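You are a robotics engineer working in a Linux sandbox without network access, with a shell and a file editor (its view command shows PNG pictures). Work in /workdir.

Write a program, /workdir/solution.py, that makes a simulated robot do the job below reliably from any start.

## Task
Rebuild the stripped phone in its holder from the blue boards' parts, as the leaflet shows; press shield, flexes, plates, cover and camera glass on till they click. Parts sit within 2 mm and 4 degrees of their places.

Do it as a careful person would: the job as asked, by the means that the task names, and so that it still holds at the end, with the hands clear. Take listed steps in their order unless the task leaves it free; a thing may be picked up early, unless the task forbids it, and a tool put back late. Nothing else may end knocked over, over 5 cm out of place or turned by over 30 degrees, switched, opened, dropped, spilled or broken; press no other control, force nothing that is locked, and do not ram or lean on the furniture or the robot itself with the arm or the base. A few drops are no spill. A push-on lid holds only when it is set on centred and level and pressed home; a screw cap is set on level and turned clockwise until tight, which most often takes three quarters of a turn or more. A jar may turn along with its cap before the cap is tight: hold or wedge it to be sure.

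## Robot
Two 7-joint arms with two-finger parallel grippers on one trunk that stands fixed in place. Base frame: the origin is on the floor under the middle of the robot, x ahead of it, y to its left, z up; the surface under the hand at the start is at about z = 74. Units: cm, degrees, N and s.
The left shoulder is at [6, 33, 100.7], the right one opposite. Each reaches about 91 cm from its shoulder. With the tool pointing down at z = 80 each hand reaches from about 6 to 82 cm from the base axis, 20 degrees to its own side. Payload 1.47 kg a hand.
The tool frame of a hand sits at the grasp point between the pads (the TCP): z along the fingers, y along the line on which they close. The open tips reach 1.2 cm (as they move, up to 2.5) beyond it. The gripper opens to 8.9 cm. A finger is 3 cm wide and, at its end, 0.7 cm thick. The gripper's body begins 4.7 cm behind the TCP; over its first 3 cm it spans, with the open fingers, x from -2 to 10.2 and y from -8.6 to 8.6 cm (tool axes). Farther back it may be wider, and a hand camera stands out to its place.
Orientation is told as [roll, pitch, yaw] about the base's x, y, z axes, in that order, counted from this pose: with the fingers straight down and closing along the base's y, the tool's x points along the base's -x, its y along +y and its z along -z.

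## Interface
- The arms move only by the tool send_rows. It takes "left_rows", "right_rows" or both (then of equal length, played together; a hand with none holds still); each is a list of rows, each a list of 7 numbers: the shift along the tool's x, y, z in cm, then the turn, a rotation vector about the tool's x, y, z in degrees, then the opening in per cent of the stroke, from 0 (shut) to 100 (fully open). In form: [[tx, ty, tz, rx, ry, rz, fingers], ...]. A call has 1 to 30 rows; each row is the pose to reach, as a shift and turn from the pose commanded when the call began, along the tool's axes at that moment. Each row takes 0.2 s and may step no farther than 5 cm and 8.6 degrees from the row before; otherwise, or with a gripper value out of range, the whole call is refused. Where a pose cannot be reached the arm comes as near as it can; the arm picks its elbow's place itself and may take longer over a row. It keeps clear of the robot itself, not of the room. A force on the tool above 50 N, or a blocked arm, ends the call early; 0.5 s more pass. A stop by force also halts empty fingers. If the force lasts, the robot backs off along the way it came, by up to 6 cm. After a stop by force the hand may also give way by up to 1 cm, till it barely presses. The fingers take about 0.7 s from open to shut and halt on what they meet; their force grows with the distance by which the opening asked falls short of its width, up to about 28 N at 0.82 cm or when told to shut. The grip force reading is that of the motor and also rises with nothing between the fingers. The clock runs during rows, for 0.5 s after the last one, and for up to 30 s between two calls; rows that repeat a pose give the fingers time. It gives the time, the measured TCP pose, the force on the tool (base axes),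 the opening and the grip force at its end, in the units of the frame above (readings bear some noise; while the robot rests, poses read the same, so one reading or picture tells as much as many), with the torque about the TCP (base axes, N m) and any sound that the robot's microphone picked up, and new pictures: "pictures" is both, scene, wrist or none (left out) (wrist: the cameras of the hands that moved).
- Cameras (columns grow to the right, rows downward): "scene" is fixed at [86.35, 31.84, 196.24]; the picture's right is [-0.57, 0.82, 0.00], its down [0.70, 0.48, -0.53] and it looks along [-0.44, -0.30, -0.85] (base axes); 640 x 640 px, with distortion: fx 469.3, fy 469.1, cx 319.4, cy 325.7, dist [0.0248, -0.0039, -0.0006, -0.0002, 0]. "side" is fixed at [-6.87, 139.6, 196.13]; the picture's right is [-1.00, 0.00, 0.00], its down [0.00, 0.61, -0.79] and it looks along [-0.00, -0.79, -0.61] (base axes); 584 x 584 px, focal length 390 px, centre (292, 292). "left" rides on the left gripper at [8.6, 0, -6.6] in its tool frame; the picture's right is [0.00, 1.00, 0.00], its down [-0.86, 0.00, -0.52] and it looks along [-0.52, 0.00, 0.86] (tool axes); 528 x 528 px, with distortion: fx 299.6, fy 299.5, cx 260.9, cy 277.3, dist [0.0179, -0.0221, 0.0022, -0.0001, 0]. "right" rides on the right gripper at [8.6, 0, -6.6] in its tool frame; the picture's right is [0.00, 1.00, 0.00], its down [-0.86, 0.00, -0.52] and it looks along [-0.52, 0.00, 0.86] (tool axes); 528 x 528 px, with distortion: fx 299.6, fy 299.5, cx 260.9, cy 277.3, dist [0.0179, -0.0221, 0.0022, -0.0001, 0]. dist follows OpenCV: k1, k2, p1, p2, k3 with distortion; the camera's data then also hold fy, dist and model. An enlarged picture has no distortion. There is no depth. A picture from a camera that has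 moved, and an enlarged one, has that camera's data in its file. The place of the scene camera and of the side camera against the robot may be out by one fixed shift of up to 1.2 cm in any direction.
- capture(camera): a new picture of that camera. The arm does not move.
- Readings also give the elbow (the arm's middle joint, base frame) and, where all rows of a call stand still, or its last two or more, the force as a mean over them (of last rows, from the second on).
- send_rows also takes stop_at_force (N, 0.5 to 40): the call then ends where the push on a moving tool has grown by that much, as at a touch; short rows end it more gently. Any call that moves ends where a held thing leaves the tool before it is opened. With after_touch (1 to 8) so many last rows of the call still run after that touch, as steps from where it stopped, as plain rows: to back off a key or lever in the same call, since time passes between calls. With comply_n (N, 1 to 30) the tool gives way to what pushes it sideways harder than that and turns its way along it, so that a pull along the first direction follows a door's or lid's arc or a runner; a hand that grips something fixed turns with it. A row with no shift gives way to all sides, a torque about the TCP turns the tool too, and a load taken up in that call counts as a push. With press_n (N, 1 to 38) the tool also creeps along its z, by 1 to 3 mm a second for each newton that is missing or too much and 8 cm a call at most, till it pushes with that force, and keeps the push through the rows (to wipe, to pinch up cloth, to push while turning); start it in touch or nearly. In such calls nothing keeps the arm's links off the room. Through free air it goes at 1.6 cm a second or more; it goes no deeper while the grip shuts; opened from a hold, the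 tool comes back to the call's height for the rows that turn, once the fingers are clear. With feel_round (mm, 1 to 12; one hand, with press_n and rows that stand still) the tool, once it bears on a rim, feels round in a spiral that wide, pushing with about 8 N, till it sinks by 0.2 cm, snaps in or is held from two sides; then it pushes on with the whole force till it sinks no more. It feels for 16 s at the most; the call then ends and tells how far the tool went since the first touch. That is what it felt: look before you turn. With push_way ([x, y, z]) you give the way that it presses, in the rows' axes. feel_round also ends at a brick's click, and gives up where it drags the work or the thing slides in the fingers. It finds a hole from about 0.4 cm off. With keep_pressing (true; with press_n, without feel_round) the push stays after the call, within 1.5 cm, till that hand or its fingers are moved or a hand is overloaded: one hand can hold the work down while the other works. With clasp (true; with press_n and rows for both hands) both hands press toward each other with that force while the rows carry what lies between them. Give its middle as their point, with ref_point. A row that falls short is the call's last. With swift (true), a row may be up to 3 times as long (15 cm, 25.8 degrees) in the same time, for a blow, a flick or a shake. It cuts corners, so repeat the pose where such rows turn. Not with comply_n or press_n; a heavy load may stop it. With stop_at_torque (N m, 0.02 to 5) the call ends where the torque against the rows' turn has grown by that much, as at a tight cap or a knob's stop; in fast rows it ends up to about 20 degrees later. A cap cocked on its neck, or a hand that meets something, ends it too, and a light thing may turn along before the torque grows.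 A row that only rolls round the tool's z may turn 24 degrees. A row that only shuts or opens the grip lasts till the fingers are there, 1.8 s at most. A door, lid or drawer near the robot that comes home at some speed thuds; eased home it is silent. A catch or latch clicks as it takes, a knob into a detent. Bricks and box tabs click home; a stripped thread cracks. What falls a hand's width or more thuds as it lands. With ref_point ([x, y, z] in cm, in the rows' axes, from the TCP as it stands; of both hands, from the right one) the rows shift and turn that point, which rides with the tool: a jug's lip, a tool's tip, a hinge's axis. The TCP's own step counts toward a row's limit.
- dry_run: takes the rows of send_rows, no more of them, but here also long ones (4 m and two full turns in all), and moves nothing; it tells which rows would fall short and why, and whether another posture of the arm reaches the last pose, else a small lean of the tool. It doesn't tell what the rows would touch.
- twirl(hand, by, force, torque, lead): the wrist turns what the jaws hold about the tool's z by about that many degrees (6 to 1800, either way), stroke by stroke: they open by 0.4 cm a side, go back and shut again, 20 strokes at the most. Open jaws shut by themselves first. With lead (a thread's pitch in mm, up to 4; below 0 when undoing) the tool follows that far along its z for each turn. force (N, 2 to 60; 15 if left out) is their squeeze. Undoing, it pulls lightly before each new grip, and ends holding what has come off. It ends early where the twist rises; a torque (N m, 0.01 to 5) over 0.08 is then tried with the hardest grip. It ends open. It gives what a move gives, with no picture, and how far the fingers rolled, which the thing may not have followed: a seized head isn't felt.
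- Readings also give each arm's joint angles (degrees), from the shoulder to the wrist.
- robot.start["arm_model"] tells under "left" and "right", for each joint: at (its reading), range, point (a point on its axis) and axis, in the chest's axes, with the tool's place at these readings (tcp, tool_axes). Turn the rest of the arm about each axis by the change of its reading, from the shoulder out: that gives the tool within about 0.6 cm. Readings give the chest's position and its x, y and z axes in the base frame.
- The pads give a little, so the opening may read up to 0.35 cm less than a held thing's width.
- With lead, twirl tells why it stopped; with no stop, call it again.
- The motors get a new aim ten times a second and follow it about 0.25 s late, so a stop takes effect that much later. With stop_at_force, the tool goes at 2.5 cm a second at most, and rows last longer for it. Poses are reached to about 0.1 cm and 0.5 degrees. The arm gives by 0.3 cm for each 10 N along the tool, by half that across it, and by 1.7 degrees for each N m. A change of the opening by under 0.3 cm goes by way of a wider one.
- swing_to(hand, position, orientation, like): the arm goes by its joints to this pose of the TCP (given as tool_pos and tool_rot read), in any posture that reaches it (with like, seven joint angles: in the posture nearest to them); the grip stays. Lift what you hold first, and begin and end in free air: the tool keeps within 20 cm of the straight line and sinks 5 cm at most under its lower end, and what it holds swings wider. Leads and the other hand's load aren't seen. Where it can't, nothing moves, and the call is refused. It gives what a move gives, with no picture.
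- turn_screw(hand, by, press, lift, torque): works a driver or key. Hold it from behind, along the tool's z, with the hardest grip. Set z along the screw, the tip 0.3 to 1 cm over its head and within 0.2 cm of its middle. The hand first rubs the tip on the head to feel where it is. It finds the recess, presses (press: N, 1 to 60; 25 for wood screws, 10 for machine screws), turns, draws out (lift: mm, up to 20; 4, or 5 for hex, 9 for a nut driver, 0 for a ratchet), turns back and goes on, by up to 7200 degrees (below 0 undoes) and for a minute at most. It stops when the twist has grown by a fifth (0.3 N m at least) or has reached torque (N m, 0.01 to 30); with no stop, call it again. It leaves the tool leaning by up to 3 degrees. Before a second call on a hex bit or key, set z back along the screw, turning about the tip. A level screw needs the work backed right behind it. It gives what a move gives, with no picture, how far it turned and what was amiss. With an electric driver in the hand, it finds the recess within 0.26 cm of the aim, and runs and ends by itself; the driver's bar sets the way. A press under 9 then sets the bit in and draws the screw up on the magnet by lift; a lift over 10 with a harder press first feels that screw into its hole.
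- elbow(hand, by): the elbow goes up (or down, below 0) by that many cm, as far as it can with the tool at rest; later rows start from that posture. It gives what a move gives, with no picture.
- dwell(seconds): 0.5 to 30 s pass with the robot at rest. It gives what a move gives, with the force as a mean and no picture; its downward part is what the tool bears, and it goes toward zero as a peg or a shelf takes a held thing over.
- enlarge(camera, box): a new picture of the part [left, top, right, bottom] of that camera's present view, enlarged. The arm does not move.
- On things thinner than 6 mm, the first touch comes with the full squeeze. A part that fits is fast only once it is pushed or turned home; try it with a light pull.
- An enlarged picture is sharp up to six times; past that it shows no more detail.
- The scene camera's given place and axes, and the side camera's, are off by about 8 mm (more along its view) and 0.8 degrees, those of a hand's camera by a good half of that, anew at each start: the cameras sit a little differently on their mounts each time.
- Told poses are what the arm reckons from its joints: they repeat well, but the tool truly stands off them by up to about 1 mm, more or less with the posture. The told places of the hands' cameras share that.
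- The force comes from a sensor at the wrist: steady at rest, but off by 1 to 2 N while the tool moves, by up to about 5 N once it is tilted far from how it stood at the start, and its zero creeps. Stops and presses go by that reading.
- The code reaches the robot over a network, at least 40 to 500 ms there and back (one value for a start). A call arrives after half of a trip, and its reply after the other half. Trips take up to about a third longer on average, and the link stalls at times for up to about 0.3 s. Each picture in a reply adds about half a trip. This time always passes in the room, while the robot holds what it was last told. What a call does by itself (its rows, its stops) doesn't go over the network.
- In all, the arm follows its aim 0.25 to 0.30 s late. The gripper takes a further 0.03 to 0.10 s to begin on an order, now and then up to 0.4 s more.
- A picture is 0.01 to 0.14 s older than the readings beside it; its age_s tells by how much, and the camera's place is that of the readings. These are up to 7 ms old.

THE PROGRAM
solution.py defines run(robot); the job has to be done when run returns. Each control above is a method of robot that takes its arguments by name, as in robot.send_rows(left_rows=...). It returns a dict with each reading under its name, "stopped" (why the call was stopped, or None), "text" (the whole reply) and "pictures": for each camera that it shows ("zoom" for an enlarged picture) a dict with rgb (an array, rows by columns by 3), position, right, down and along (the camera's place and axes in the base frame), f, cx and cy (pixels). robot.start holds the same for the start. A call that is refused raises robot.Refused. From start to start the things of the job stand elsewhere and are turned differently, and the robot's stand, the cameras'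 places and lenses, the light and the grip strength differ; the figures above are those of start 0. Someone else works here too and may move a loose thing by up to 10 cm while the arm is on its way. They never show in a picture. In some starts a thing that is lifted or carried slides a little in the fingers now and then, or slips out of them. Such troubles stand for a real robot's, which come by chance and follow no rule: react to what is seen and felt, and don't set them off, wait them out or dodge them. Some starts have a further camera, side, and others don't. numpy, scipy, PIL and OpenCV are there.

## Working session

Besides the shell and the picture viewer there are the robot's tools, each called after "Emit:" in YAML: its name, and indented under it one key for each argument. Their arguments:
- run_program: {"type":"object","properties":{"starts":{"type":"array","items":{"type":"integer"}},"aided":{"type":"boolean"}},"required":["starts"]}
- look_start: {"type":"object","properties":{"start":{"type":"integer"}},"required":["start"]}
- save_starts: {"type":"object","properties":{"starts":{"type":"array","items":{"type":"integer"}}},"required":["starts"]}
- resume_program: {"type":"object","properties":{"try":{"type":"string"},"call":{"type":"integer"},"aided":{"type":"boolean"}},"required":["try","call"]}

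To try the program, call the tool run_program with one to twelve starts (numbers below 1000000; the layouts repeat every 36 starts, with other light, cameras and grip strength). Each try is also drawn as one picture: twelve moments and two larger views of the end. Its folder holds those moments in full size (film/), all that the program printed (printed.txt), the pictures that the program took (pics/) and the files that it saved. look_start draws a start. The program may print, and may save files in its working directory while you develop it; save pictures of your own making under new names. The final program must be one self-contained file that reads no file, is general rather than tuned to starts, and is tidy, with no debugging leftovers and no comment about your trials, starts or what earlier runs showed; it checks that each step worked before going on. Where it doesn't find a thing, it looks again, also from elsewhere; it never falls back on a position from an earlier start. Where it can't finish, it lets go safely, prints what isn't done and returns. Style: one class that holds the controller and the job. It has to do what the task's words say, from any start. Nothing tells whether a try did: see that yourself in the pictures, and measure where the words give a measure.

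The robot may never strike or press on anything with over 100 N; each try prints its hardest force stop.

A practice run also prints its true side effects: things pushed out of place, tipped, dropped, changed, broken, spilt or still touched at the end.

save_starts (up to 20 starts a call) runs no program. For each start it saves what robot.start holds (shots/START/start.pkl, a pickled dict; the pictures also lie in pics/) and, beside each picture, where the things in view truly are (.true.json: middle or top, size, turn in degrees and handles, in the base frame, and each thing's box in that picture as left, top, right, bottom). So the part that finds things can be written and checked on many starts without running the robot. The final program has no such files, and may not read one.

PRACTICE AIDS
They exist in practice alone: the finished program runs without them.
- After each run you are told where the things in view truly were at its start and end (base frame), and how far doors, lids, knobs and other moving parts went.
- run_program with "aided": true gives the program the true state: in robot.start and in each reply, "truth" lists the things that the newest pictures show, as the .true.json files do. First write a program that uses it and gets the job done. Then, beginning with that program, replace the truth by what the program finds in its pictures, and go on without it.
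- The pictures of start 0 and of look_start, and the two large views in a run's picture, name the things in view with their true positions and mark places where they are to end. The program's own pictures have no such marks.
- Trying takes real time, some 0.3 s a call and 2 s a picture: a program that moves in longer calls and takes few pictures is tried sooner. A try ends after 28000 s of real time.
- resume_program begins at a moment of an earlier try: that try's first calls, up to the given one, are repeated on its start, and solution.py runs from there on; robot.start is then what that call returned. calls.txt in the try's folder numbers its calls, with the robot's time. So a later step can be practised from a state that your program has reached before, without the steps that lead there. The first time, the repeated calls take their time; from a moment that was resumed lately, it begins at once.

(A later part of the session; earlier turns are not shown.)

View /workdir/tmp/a.png

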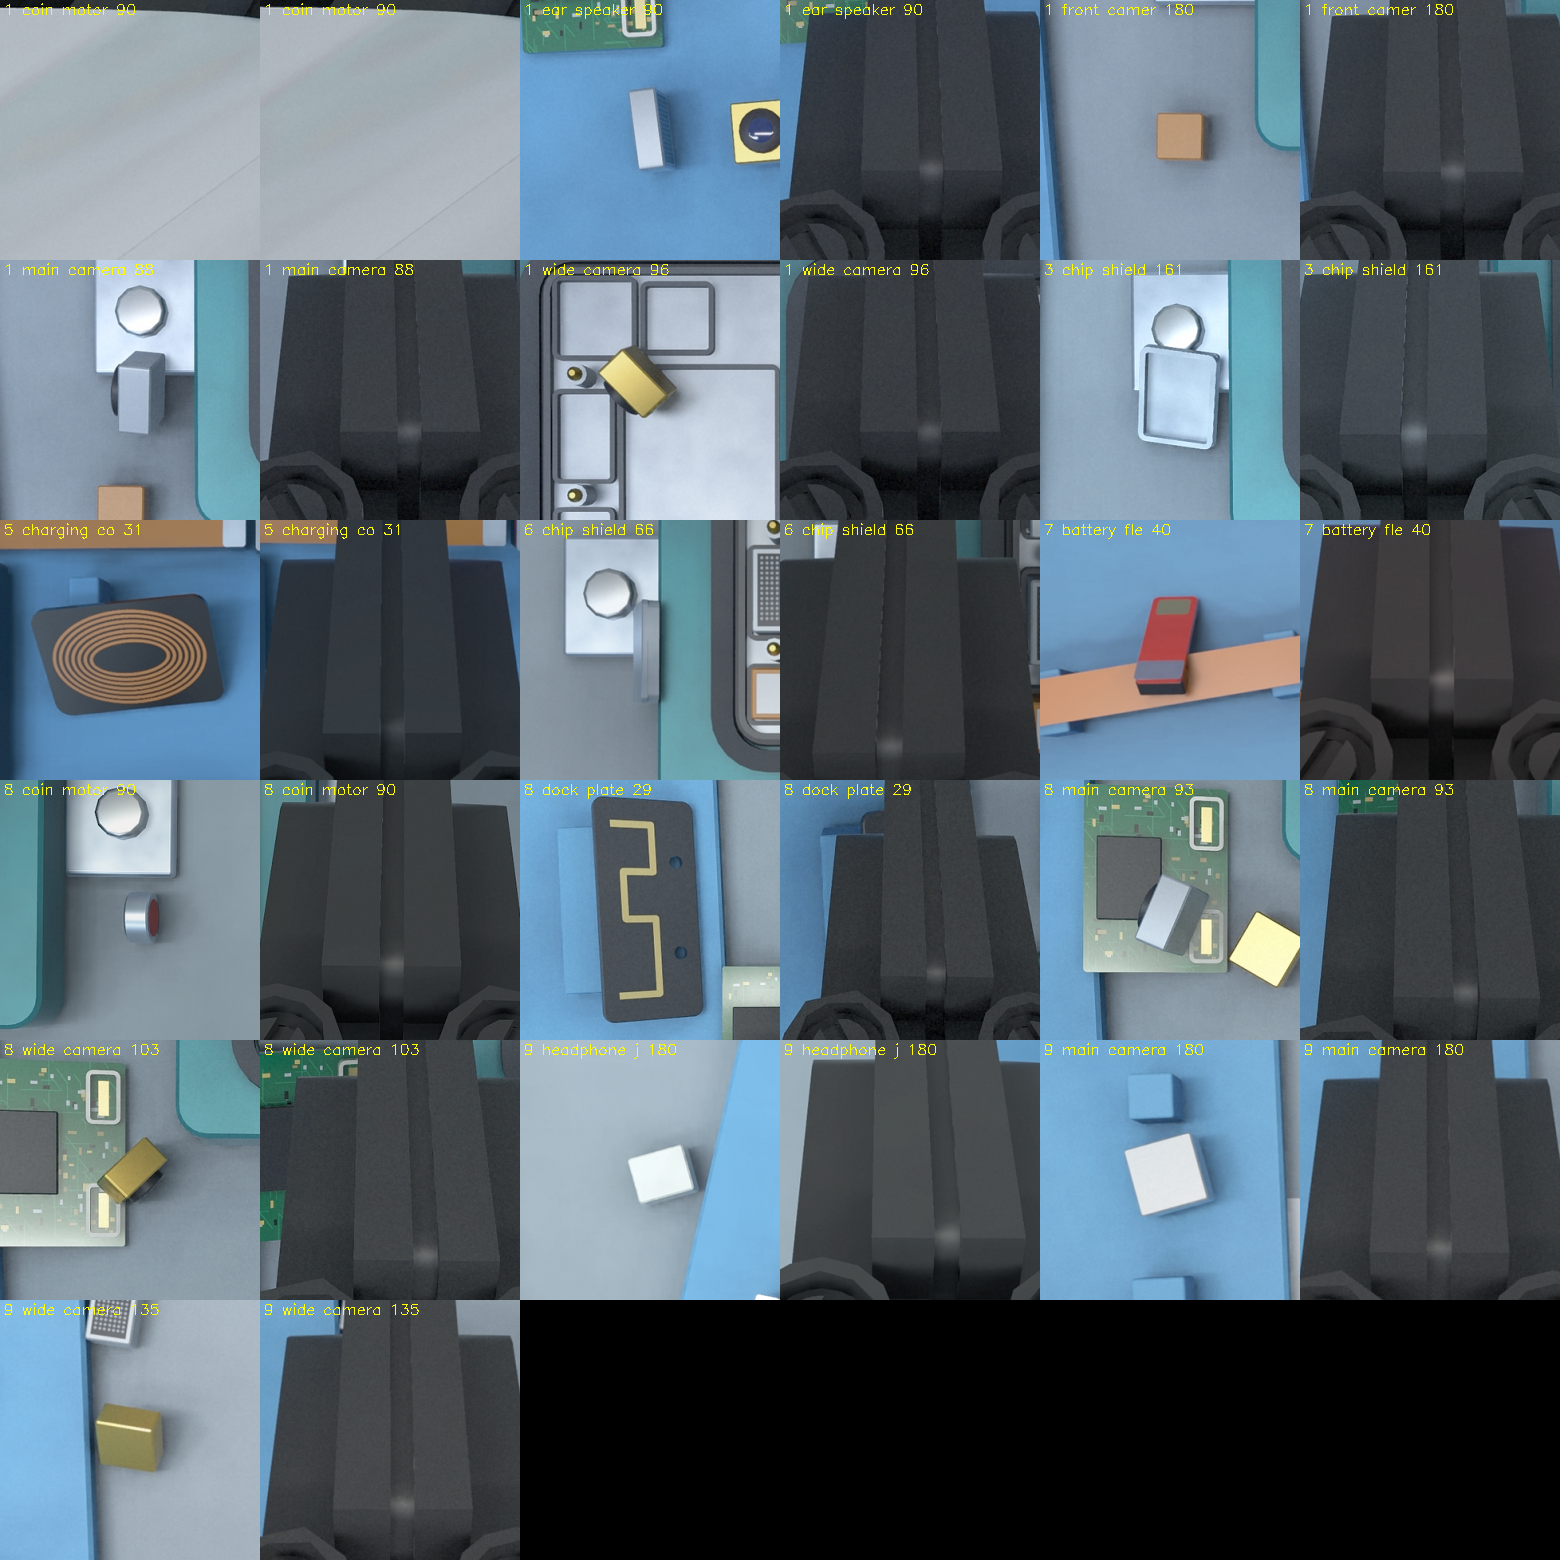

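```bash
cd /workdir; ls; wc -l core.py; sed -n 1,420p core.py
```

```text
an1.py
arm.py
base_explore.py
cal0.py
cal1.py
cal2.py
core.py
core_v1.py
core_v2.py
core_v3.py
core_v4.py
core_v5.py
core_v6.py
core_v7.py
core_v8.py
core_v9.py
dev.py
drops.py
ed.py
ev.py
ex_top.py
fit0.py
lg.sh
m0.py
m1.py
m2.py
m3.py
m4.py
m5.py
m6.py
m7.py
m8.py
m_drop.py
mk.py
mont.py
off.py
pics
runs
shots
sm.py
solution.py
start0
tmp
vis0.py
1090 core.py
"""Rebuilds a stripped phone in its holder from the parts on the two blue boards.

Each hand leans 45 degrees outward and grips with the low corner of its pads, which
puts its camera right above the part. Parts, phone and fingers are measured by fitting
their outlines to enlarged pictures; heights are taken by touch.

Poses are 4 x 4 matrices in cm. A thing's own axes: u along the phone toward its dock,
v across it toward the cameras' side, w up.
"""
from types import SimpleNamespace as Record

import cv2
import numpy as np
from scipy.ndimage import gaussian_filter1d, maximum_filter, maximum_filter1d
from scipy.optimize import least_squares
from scipy.spatial.transform import Rotation

SIDE = {"left": 1, "right": -1}
STROKE = 8.88
LEAN = 45
EASY_TURN = 55
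PACE = 1.2  # cm a row over the table: within longer rows the hand dips
SHOULDER = {"left": (6, 33, 0), "right": (6, -33, 0)}  # from the chest
ARM_REACH, WRIST_OFFSET, HAND_LENGTH = 64, 7.6, 24.7
WALL = -40  # the wrist keeps to the left of this
SWIVEL = {"left": 20, "right": -25}  # third joint: turns both elbows to the left, away from the wall
TABLE = 74.0
BOARD_THICKNESS = 0.5
PEDESTAL = 0.8
FLOOR_HEIGHT = 1.65

# The parts, by the leaflet's steps.
# home: place on the board. seat: what the part rests on, and where.
# shapes: each (u, v, length, breadth, corner radius, bottom, top); the first is the body.
# rings: half axes of printed ellipses, for a part whose body looks like its seat.
# grip: (u, v, w) of the pads' corner, and any further lean. width: what lies between the pads.
# pinch: how far short of that they are told to close.
# twist: how far it may turn between the pads, where that is more than its length suggests.
# clear: least height of that corner above the seat. drift: how far it swings back as it drops from there.
# spots: where the part is pressed. ends: where a fingertip slides it, if not at its spots.
# eager: it clicks at the lightest touch. traps: loose parts that are checked once more before it goes on.
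# sure: the fit's quality that tells it from its empty seat.
PARTS = {
    "main board": dict(
        hand="left", home=(-3.0, -4.0), seat=("phone", -3.85, -0.8, 0), pocket=True,
        shapes=[(0, 0, 2.7, 3.6, 0.06, 0, 0.15), (-0.5, 0, 1.2, 1.6, 0.04, 0.15, 0.3),
                (0.95, 1.1, 0.64, 1.04, 0.15, 0.15, 0.3), (0.95, -1.1, 0.64, 1.04, 0.15, 0.15, 0.3)],
        grip=(0, 0.45, -0.08), width=2.68, clear=0.2, spots=[(-0.5, 0, 0.3)]),
    "dock board": dict(
        hand="right", home=(-6.6, -11.5), seat=("phone", 5.25, 0, 0), pocket=True,
        shapes=[(0, 0, 2.3, 1.6, 0.06, 0, 0.14), (-0.76, 0.3, 0.64, 1.04, 0.15, 0.14, 0.28),
                (0.77, 0, 0.74, 0.86, 0.15, 0.14, 0.45)],
        grip=(0, 0, -0.07), width=2.28, clear=0.25, spots=[(0.77, 0, 0.45)]),
    "front camera": dict(
        hand="left", home=(0.0, -11.5), seat=("phone", -5.95, -2.05, 0), pocket=True,
        shapes=[(0, 0, 0.9, 0.9, 0.06, 0, 0.5), (0, 0, 0.7, 0.7, 0, 0.5, 0.5)],
        grip=(0, 0, 0.22), width=0.9, clear=0.25, spots=[(0, 0, 0.5)]),
    "ear speaker": dict(
        hand="left", home=(-4.2, -11.5), seat=("phone", -5.95, -0.2, 0), pocket=True,
        shapes=[(0, 0, 0.9, 1.5, 0.06, 0, 0.45), (0, 0, 0.7, 1.3, 0, 0.45, 0.45)],
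        grip=(0, 0.3, 0.2), width=0.9, clear=0.25, spots=[(0, 0, 0.45)]),
    "wide camera": dict(
        hand="left", home=(4.2, -7.6), seat=("phone", -4.25, 1.95, 0), pocket=True,
        shapes=[(0, 0, 1.1, 1.1, 0.06, 0, 0.6), (0, 0, 0.8, 0.8, 0.4, 0.6, 0.75)],
        grip=(0, 0, 0.24), width=1.1, clear=0.18, spots=[(0, 0, 0.75)]),
    "main camera": dict(
        hand="left", home=(4.2, -11.5), seat=("phone", -5.75, 1.95, 0), pocket=True,
        shapes=[(0, 0, 1.3, 1.3, 0.06, 0, 0.6), (0, 0, 1.0, 1.0, 0.5, 0.6, 0.75)],
        grip=(0, -0.48, 0.36), width=1.3, twist=5, clear=0.64, drift=0.04, spots=[(0, 0, 0.75)]),
    "coin motor": dict(
        hand="right", home=(3.2, -11.5), seat=("phone", 4.61, 2.05, 0), pocket=True,
        shapes=[(0, 0, 1.0, 1.0, 0.5, 0, 0.4), (0, 0, 0.71, 0.71, 0.355, 0.4, 0.4)],
        grip=(0, 0, -0.03), width=1.0, pinch=0.22, clear=0.18, spots=[(0, 0, 0.4)]),
    "headphone jack": dict(
        hand="right", home=(7.2, -11.5), seat=("phone", 5.87, 1.95, 0), pocket=True,
        shapes=[(0, 0, 1.1, 0.9, 0.06, 0, 0.5), (0.395, 0, 0.19, 0.8, 0, 0.5, 0.5)],
        grip=(0, 0, 0.26), width=1.1, clear=0.45, spots=[(0, 0, 0.5)]),
    "speaker box": dict(
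        hand="right", home=(-1.2, -11.5), seat=("phone", 5.25, -2.0, 0), pocket=True,
        shapes=[(0, 0, 2.3, 1.3, 0.06, 0, 0.5), (0, 0, 2.1, 1.1, 0, 0.5, 0.5),
                (-0.36, 0, 1.22, 0.87, 0.33, 0.5, 0.5), (0.735, 0, 0.38, 0.38, 0.19, 0.5, 0.5)],
        grip=(0, 0, 0.22), width=2.28, clear=0.25, spots=[(0, 0, 0.5)]),
    "battery": dict(
        hand="right", home=(-5.2, -5.4), seat=("phone", 0.8, -0.35, 0), pocket=True,
        shapes=[(0, 0, 6.0, 4.6, 0.1, 0, 0.45), (-2.72, 0, 0.54, 4.56, 0, 0.45, 0.45),
                (0.85, -0.93, 3.56, 2.4, 0.2, 0.45, 0.45), (0.85, -0.93, 3.44, 2.28, 0.16, 0.45, 0.45)],
        grip=(0, -0.2, 0.15), width=6.0, clear=0.18, spots=[(0, 0, 0.45)], ends=[(-2, 0, 0.45), (2, 0, 0.45)]),
    "chip shield": dict(
        hand="left", home=(3.0, -3.2), seat=("main board", -0.5, 0, 0.3),
        shapes=[(0, 0, 1.46, 1.86, 0.1, -0.15, 0.12)],
        grip=(0, 0.17, -0.1), width=1.47, clear=0.18, spots=[(0, 0, 0.12)], clicks=True, eager=True, sure=0.88,
        traps=["main board", "dock board", "battery"]),
    "battery flex": dict(
        hand="right", home=(5.6, -1.1), seat=("main board", 1.82, -1.1, 0.45),
        shapes=[(0, 0, 2.2, 0.85, 0.1, 0, 0.1), (0.8, 0, 0.42, 0.62, 0.1, 0.1, 0.1),
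                (-0.87, 0, 0.45, 0.85, 0.05, 0.1, 0.1)],
        grip=(0, 0, -0.12), width=2.2, clear=0.05, spots=[(-0.87, 0, 0.1)], clicks=True, eager=True),
    "long flex": dict(
        hand="right", home=(-4.0, 0.3), seat=("phone", 0.8, 0.3, 0.45),
        shapes=[(0, 0, 7.85, 0.85, 0.1, 0, 0.1), (-3.69, 0, 0.46, 0.85, 0.05, 0.1, 0.1),
                (3.69, 0, 0.46, 0.85, 0.05, 0.1, 0.1)],
        grip=(0, 0, -0.15), width=7.84, clear=0.05, spots=[(-3.7, 0, 0.1), (3.7, 0, 0.1)], clicks=True),
    "charging coil": dict(
        hand="right", home=(5.0, -6.1), seat=("phone", 1.65, -1.35, 0.45),
        shapes=[(0, 0, 3.4, 2.3, 0.3, 0, 0.1)], rings=[(1.505, 1.015), (0.73, 0.332)],
        grip=(0, 0, -0.12), width=3.39, clear=0.06, spots=[(0, 0, 0.1)]),
    "dock plate": dict(
        hand="left", home=(3.6, 4.0), seat=("phone", 5.3, 0, 0.62),
        shapes=[(0, 0, 2.4, 5.3, 0.25, 0, 0.16), (0.7, 1.14, 0.32, 0.32, 0.16, 0.16, 0.16),
                (0.7, -1.07, 0.32, 0.32, 0.16, 0.16, 0.16), (-0.36, 2.03, 0.98, 0.165, 0, 0.16, 0.16),
                (-0.36, -2.03, 0.98, 0.165, 0, 0.16, 0.16)],
        grip=(0, 0, -0.08), width=2.4, clear=0.05, spots=[(0.3, 0, 0.16)], clicks=True,
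        traps=["front camera", "ear speaker", "coin motor", "headphone jack", "speaker box"]),
    "board plate": dict(
        hand="left", home=(-2.2, 3.0), seat=("phone", -4.45, -0.65, 0.62),
        shapes=[(0, 0, 4.1, 3.9, 0.25, 0, 0.16), (-1.5, 1.62, 0.32, 0.32, 0.16, 0.16, 0.16),
                (-1.5, -0.53, 0.32, 0.32, 0.16, 0.16, 0.16), (0.38, 1.4, 2.38, 0.11, 0, 0.16, 0.16),
                (0.38, -1.41, 2.38, 0.11, 0, 0.16, 0.16)],
        grip=(0, 0, -0.08), width=4.08, clear=0.05, spots=[(-1.0, 0.4, 0.16)], clicks=True),
    "back cover": dict(
        hand="right", home=(0.0, 8.5), seat=("phone", 0, 0, 0),
        shapes=[(0, 0, 13.6, 6.0, 0.6, 0, 0.93), (-4.98, 1.92, 2.96, 1.47, 0.2, 0.93, 0.93)],
        grip=(-6.63, 1.92, 0.5, 5), width=0.32, pinch=0.32, clear=0.78, spots=[(0, 0, 0.93)],
        ends=[(-4.5, -0.5, 0.93), (4.5, 0, 0.93)], clicks=True, traps=["wide camera", "main camera", "charging coil"]),
    "camera glass": dict(
        hand="left", home=(0.0, 10.55), seat=("back cover", -5.0, 1.95, 0.8),
        shapes=[(0, 0, 3.25, 1.73, 0.28, 0.13, 0.34), (-0.73, 0, 1.1, 1.1, 0.55, 0.34, 0.34),
                (0.72, 0, 0.92, 0.92, 0.46, 0.34, 0.34)],
        grip=(0, 0, 0.08), width=3.3, clear=0.24, spots=[(0, 0, 0.34)], clicks=True, eager=True),
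}
BOARDS = {"left": (0, 0, 12.8, 27.8, 0.6, 0, 0), "right": (0, 0, 18.8, 27.8, 0.6, 0, 0)}
HOLDER = (0, 0, 16.5, 8.3, 0.6, -0.28, -0.28)
BEZEL = (0, 0, 14.47, 6.88, 1.0, -0.28, 0)
RIM = (0, 0, 13.11, 5.49, 0.6, 0, 0.22)
CLEARING = (0, -11, 0)  # free table between the boards, in the phone's frame
MAX_TURN = 3.3
RIB_HEIGHT = 0.15
POCKET_PLAY = 0.06
BEVEL = 0.025
AJAR = 0.14  # the fingers let go by this little, so that they guide the part and spare its neighbours
DRAG = 0.007  # how far opening fingers draw a part back, for each cm of its width


def frame(x=0.0, y=0.0, z=0.0, rx=0.0, ry=0.0, rz=0.0):
    """The pose with this shift and this rotation vector, in degrees."""
    pose = np.eye(4)
    pose[:3, :3] = Rotation.from_rotvec([rx, ry, rz], degrees=True).as_matrix()
    pose[:3, 3] = x, y, z
    return pose


def between(start, end):
    """The shift and rotation vector that lead from start to end, in start's axes."""
    step = np.linalg.inv(start) @ end
    return np.r_[step[:3, 3], Rotation.from_matrix(step[:3, :3]).as_rotvec(degrees=True)]


def apply(pose, points):
    return np.asarray(points, float) @ pose[:3, :3].T + pose[:3, 3]


def yaw_of(pose):
    return np.degrees(np.arctan2(pose[1, 0], pose[0, 0]))


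def tilt_of(pose):
    return np.degrees(np.arccos(min(pose[2, 2], 1)))


def apart(one, other):
    """The distance between two poses over the table."""
    return np.linalg.norm(one[:2, 3] - other[:2, 3])


def heading_of(pose):
    """How far a pose is turned from the phone's way, in which a hand leans straight outward."""
    return (yaw_of(pose) + 270) % 360 - 180


def level(pose, height=None):
    """The same place and heading without tilt, at another height if one is given."""
    return frame(*pose[:2, 3], pose[2, 3] if height is None else height, rz=yaw_of(pose))


def sits(part, offset, slack):
    """Whether a part lies well at this offset from its seat."""
    corners = np.array([*part.shapes[0][2:4], 0]) / 2 * [[1, 1, 0], [1, -1, 0], [-1, 1, 0], [-1, -1, 0]]
    marks = corners if part.pocket else np.array(part.ends or part.spots)
    limit = 0.12 if part.clicks else 0.07 + 0.006 * part.size
    return abs(apply(offset, marks) - marks).max() < limit + slack and abs(yaw_of(offset)) < MAX_TURN


def finger_length(gap):
    """How far the tips reach beyond the TCP; the fingers swing on an arc."""
    return np.sqrt(30.25 - (gap / 2 - 0.894) ** 2) - 2.99


def corner(gap, lean=LEAN):
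    """The level frame midway between the pads' low corners, in the tool's frame."""
    c, s = np.cos(np.radians(lean)), np.sin(np.radians(lean))
    return np.array([[0, c, s, -1.5], [1, 0, 0, 0], [0, s, -c, finger_length(gap)], [0, 0, 0, 1]])


def tool_for(place, gap, lean=LEAN):
    return place @ np.linalg.inv(corner(gap, lean))


def hand_points(width):
    """Points on the underside of the open fingers and of the gripper's body, in the pads' frame."""
    points = [(side * (width / 2 + out), along, abs(along) + rise) for side in (-1, 1) for along in np.linspace(-2, 2, 21)
              for out, rise in ((0.1, 0), (0.55, 0), (1.0, 0), (1.7, 0.75))]
    return np.array([*points, (8.6, -5.4, 4.2), (-8.6, -5.4, 4.2)])


def outline(shapes, inward=False, walls=False, sign=0, spacing=0.15):
    """Edge points as rows: place, normal, tangent, depth of the wall below, sign of contrast."""
    rows = []
    for u, v, length, breadth, radius, bottom, top in shapes:
        half = np.array([length, breadth]) / 2 - radius
        marks = []
        for angle in np.arange(4) * np.pi / 2:
            normal = np.round([np.cos(angle), np.sin(angle)])
            along = np.array([-normal[1], normal[0]])
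            run = abs(along) @ half - 0.04
            if run > 0:
                for t in np.linspace(-run, run, max(int(2 * run / spacing), 8)):
                    marks.append((normal * (half + radius) + t * along, normal))
            if radius > 0.155:
                for turn in angle + np.radians([9, 27, 45, 63, 81]):
                    ray = np.array([np.cos(turn), np.sin(turn)])
                    marks.append(((normal + along) * half + radius * ray, ray))
        for point, normal in marks:
            normal = -normal if inward else normal
            rows.append([u + point[0], v + point[1], top, *normal, 0, -normal[1], normal[0], 0,
                         (top - bottom) * walls, sign])
    return np.array(rows)


def ring_outline(rings, height):
    rows = []
    for a, b in rings:
        for turn in np.linspace(0, 2 * np.pi, 60, endpoint=False):
            c, s = np.cos(turn), np.sin(turn)
            x, y = np.array([b * c, a * s]) / np.hypot(b * c, a * s)
            rows.append([a * c, b * s, height, x, y, 0, -y, x, 0, 0, 0])
    return np.array(rows)


def finger_outline(gap):
    """The fingers' edges that the hand camera sees against the table, in the tool's frame."""
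    length, rows = finger_length(gap), []
    c, s = np.cos(np.radians(38.5)), np.sin(np.radians(38.5))
    for side in (-1, 1):
        face, inward = side * (gap / 2 + 0.013), (0, -side, 0)
        rows += [(x, face, length - 0.089, *inward, 1, 0, 0) for x in np.linspace(-1.1, 1.1, 16)]
        rows += [(-1.49, face, length - z, *inward, 0, 0, 1) for z in np.linspace(0.5, 3.0, 16)]
        rows += [(1.142 + 0.4 * c, face + side * y, length - 0.348 + 0.4 * s, c, 0, s, 0, 1, 0)
                 for y in np.linspace(0.2, 0.45, 8)]
        rows += [(1.542, face + side * 0.667, length - z, 0, side, 0, 0, 0, 1) for z in np.linspace(0.5, 1.3, 6)]
    return np.c_[rows, np.zeros(len(rows)), np.ones(len(rows))]


def moved(pose, edges):
    out = edges.copy()
    out[:, 0:3] = apply(pose, edges[:, 0:3])
    out[:, 3:6] = edges[:, 3:6] @ pose[:3, :3].T
    out[:, 6:9] = edges[:, 6:9] @ pose[:3, :3].T
    return out


def block(pose, shape, margin=0.0):
    """A shape as a box that hides what lies behind it: its middle's pose and half sizes."""
    u, v, length, breadth, _, bottom, top = shape
    return pose @ frame(u, v, (bottom + top) / 2), np.array([length / 2 + margin, breadth / 2 + margin, (top - bottom) / 2])


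def hidden(points, eye, blocks):
    """Which points cannot be seen from the eye."""
    out = np.zeros(points.shape[:-1], bool)
    for pose, half in blocks:
        inverse = np.linalg.inv(pose)
        start = apply(inverse, points)
        way = apply(inverse, eye) - start + 1e-9
        a, b = (-half - start) / way, (half - start) / way
        out |= np.minimum(a, b).max(-1).clip(0) < np.maximum(a, b).min(-1).clip(None, 1)
    return out


def headroom(points, table, blocks):
    """How far the points keep above the table and the level boxes that stand on it."""
    ground = np.full(len(points), table)
    for pose, half in blocks:
        over = (abs((points - pose[:3, 3]) @ pose[:3, :2]) < half[:2] + 0.1).all(1)
        ground[over] = np.maximum(ground[over], pose[2, 3] + half[2])
    return (points[:, 2] - ground).min()


def project(shot, points):
    local = apply(np.linalg.inv(shot.camera), points)
    x, y = (local[..., :2] / local[..., 2:].clip(0.1)).clip(-1.5, 1.5).T
    k1, k2, p1, p2, k3 = shot.dist
    r = x * x + y * y
    gain = 1 + r * (k1 + r * (k2 + r * k3))
    warped = np.array([x * gain + 2 * p1 * x * y + p2 * (r + 2 * x * x), y * gain + p1 * (r + 2 * y * y) + 2 * p2 * x * y])
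    return warped.T * shot.focal + shot.centre


def in_view(shot, pixels, margin=4):
    return ((pixels > margin) & (pixels < np.array(shot.image.shape[1::-1]) - 1 - margin)).all(-1)


def sample(image, pixels):
    pixels = pixels.astype(np.float32)
    return cv2.remap(image, pixels[..., 0], pixels[..., 1], cv2.INTER_LINEAR, borderMode=cv2.BORDER_REPLICATE)


def sight(shot, edges, pose, blocks):
    """Where a model's visible edges fall in a picture, and how they move with its pose."""
    eye = shot.camera[:3, 3]
    points, normals = edges[:, 0:3].copy(), edges[:, 3:6]
    facing = ((apply(np.linalg.inv(pose), eye) - points) * normals).sum(1) > 0
    points[:, 2] -= facing * edges[:, 9]
    seen = in_view(shot, project(shot, apply(pose, points)))
    seen &= ~hidden(apply(pose, points + 0.04 * normals + [0, 0, 0.01]), eye, [*shot.blocks, *blocks])
    points, edges = points[seen], edges[seen]
    pixels = project(shot, apply(pose, points))
    along = project(shot, apply(pose, points + 0.01 * edges[:, 6:9])) - pixels
    along /= np.linalg.norm(along, axis=1, keepdims=True)
    across = along[:, ::-1] * [-1, 1]
    across *= np.sign(((project(shot, apply(pose, points + 0.01 * edges[:, 3:6])) - pixels) * across).sum(1))[:, None]
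    slopes = np.stack([((project(shot, apply(pose @ frame(*step), points)) - pixels) * across).sum(1) / 1e-3
                       for step in 1e-3 * np.eye(6)], 1)
    return Record(shot=shot, pixels=pixels, along=along, across=across, slopes=slopes, sign=edges[:, 10], index=np.flatnonzero(seen))


def contrast(view, reach):
    """Edge strength at every half pixel along each edge point's normal, reach pixels to either side."""
    offsets = np.arange(-2 * reach - 8, 2 * reach + 9) / 2
    line = view.pixels[:, None] + offsets[:, None] * view.across[:, None]
    profile = sum(sample(view.shot.image, line + k * view.along[:, None]) for k in (-3, -1.5, 0, 1.5, 3)) / 5
    slope = 2 * gaussian_filter1d(profile, 2, axis=1, order=1)[:, 8:-8]
    signed = (view.sign[:, None] * slope.sum(2) / 1.7).clip(0)
    return np.where(view.sign[:, None] == 0, np.linalg.norm(slope, axis=2), signed)


def fit(shots, edges, guess, reach, spread, blocks=()):
    """Fits an edge model's pose to pictures; returns it with the share of edges that were found.

    reach: how far to search in up to three of the six freedoms. spread: how far each may be off.
    """
    pose, reach, spread = guess, np.array(reach, float), np.array(spread, float)
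    axes, free = np.flatnonzero(reach), np.flatnonzero(spread)

    def views():
        return [view for view in (sight(shot, edges, pose, blocks) for shot in shots) if len(view.pixels) > 5]

    for _ in range(2 if len(axes) else 0):
        seen = views()
        if not seen:
            return guess, 0.0
        slopes = np.vstack([view.slopes[:, axes] for view in seen])
        travel = abs(slopes).max(0) * reach[axes]
        counts = np.ceil(travel / 0.8).clip(1, 12).astype(int)
        steps = reach[axes] / counts
        grid = np.stack(np.meshgrid(*[np.arange(-n, n + 1) * s for n, s in zip(counts, steps)])).reshape(len(axes), -1)
        span = int(travel.sum()) + 2
        strength = np.vstack([contrast(view, span) for view in seen])
        strength = maximum_filter1d(strength / (strength + 0.03), 2 * int((travel / counts).max()) + 1, axis=1)
        cells = np.rint(2 * (slopes @ grid + span)).astype(int)
        change = np.zeros(6)
        change[axes] = grid[:, np.take_along_axis(strength, cells, 1).sum(0).argmax()]
        pose = pose @ frame(*change)
        reach[axes] = np.minimum(3 * steps, reach[axes])

    offsets = np.arange(-24, 25) / 2
    for band in (3, 2.5, 2, 2):
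        seen = views()
        if not seen:
            return guess, 0.0
        slopes = np.vstack([view.slopes for view in seen])
        grain = np.clip(BEVEL * abs(slopes[:, :2]).max(), 1, 3)
        slopes, span = slopes[:, free], band * grain
        strength = np.vstack([contrast(view, 12) for view in seen])
        peaks = (strength >= np.roll(strength, 1, 1)) & (strength > np.roll(strength, -1, 1)) & (abs(offsets) <= span)
        best = (peaks * strength * np.exp(-(offsets / span) ** 2)).argmax(1).clip(1, 47)
        before, peak, after = (strength[np.arange(len(best)), best + k] for k in (-1, 0, 1))
        gaps = offsets[best] + 0.25 * (before - after) / (before - 2 * peak + after - 1e-9)
        found = (abs(gaps) <= span + 0.5) & (peak > max(0.008, 3 * np.percentile(strength, 30)))
        gaps = np.where(found, gaps, 0)
        drift = between(guess, pose)[free]
        step = np.zeros(len(free))
        for _ in range(6):
            weights = found * peak / (peak + 0.03) / (1 + ((gaps - slopes @ step) / grain) ** 2)
            weights *= 150 * len(seen) / len(gaps) / grain ** 2
            step = np.linalg.solve(slopes.T * weights @ slopes + np.diag(spread[free] ** -2),
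                                   slopes.T * weights @ gaps - drift / spread[free] ** 2)
        change = np.zeros(6)
        change[free] = step
        pose = pose @ frame(*change)
    return pose, float(np.mean(found & (abs(gaps - slopes @ step) < 1.3 * grain)))


def search(shots, edges, middle, span, yaws, scale):
    """Level poses within span of middle at which an edge model matches best, as (score, pose)."""
    radius = int(np.linalg.norm(edges[:, :2], axis=1).max() * scale) + 4
    ticks = np.arange(-span * scale - radius, span * scale + radius) / scale
    ground = np.dstack(np.meshgrid(ticks, ticks, [0.0])) + middle
    field, count = np.zeros(ground.shape[:2], complex), np.zeros(ground.shape[:2])
    for shot in shots:
        pixels = project(shot, ground)
        seen = in_view(shot, pixels) & ~hidden(ground, shot.camera[:3, 3], shot.blocks)
        blur = 0.5 * shot.focal[0] / (shot.camera[2, 3] - middle[2]) / scale
        image = sample(cv2.GaussianBlur(shot.image, (0, 0), blur), pixels)
        twice = ((cv2.Sobel(image, -1, 1, 0) + 1j * cv2.Sobel(image, -1, 0, 1)) ** 2).sum(2) / 64
        size = np.sqrt(abs(twice)) + 1e-9
        field += seen * twice / (size * (size + 0.02))
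        count += seen
    field = (field / count.clip(1)).astype(np.complex64)
    inner, scores = np.s_[radius:-radius, radius:-radius], []
    for yaw in yaws:
```

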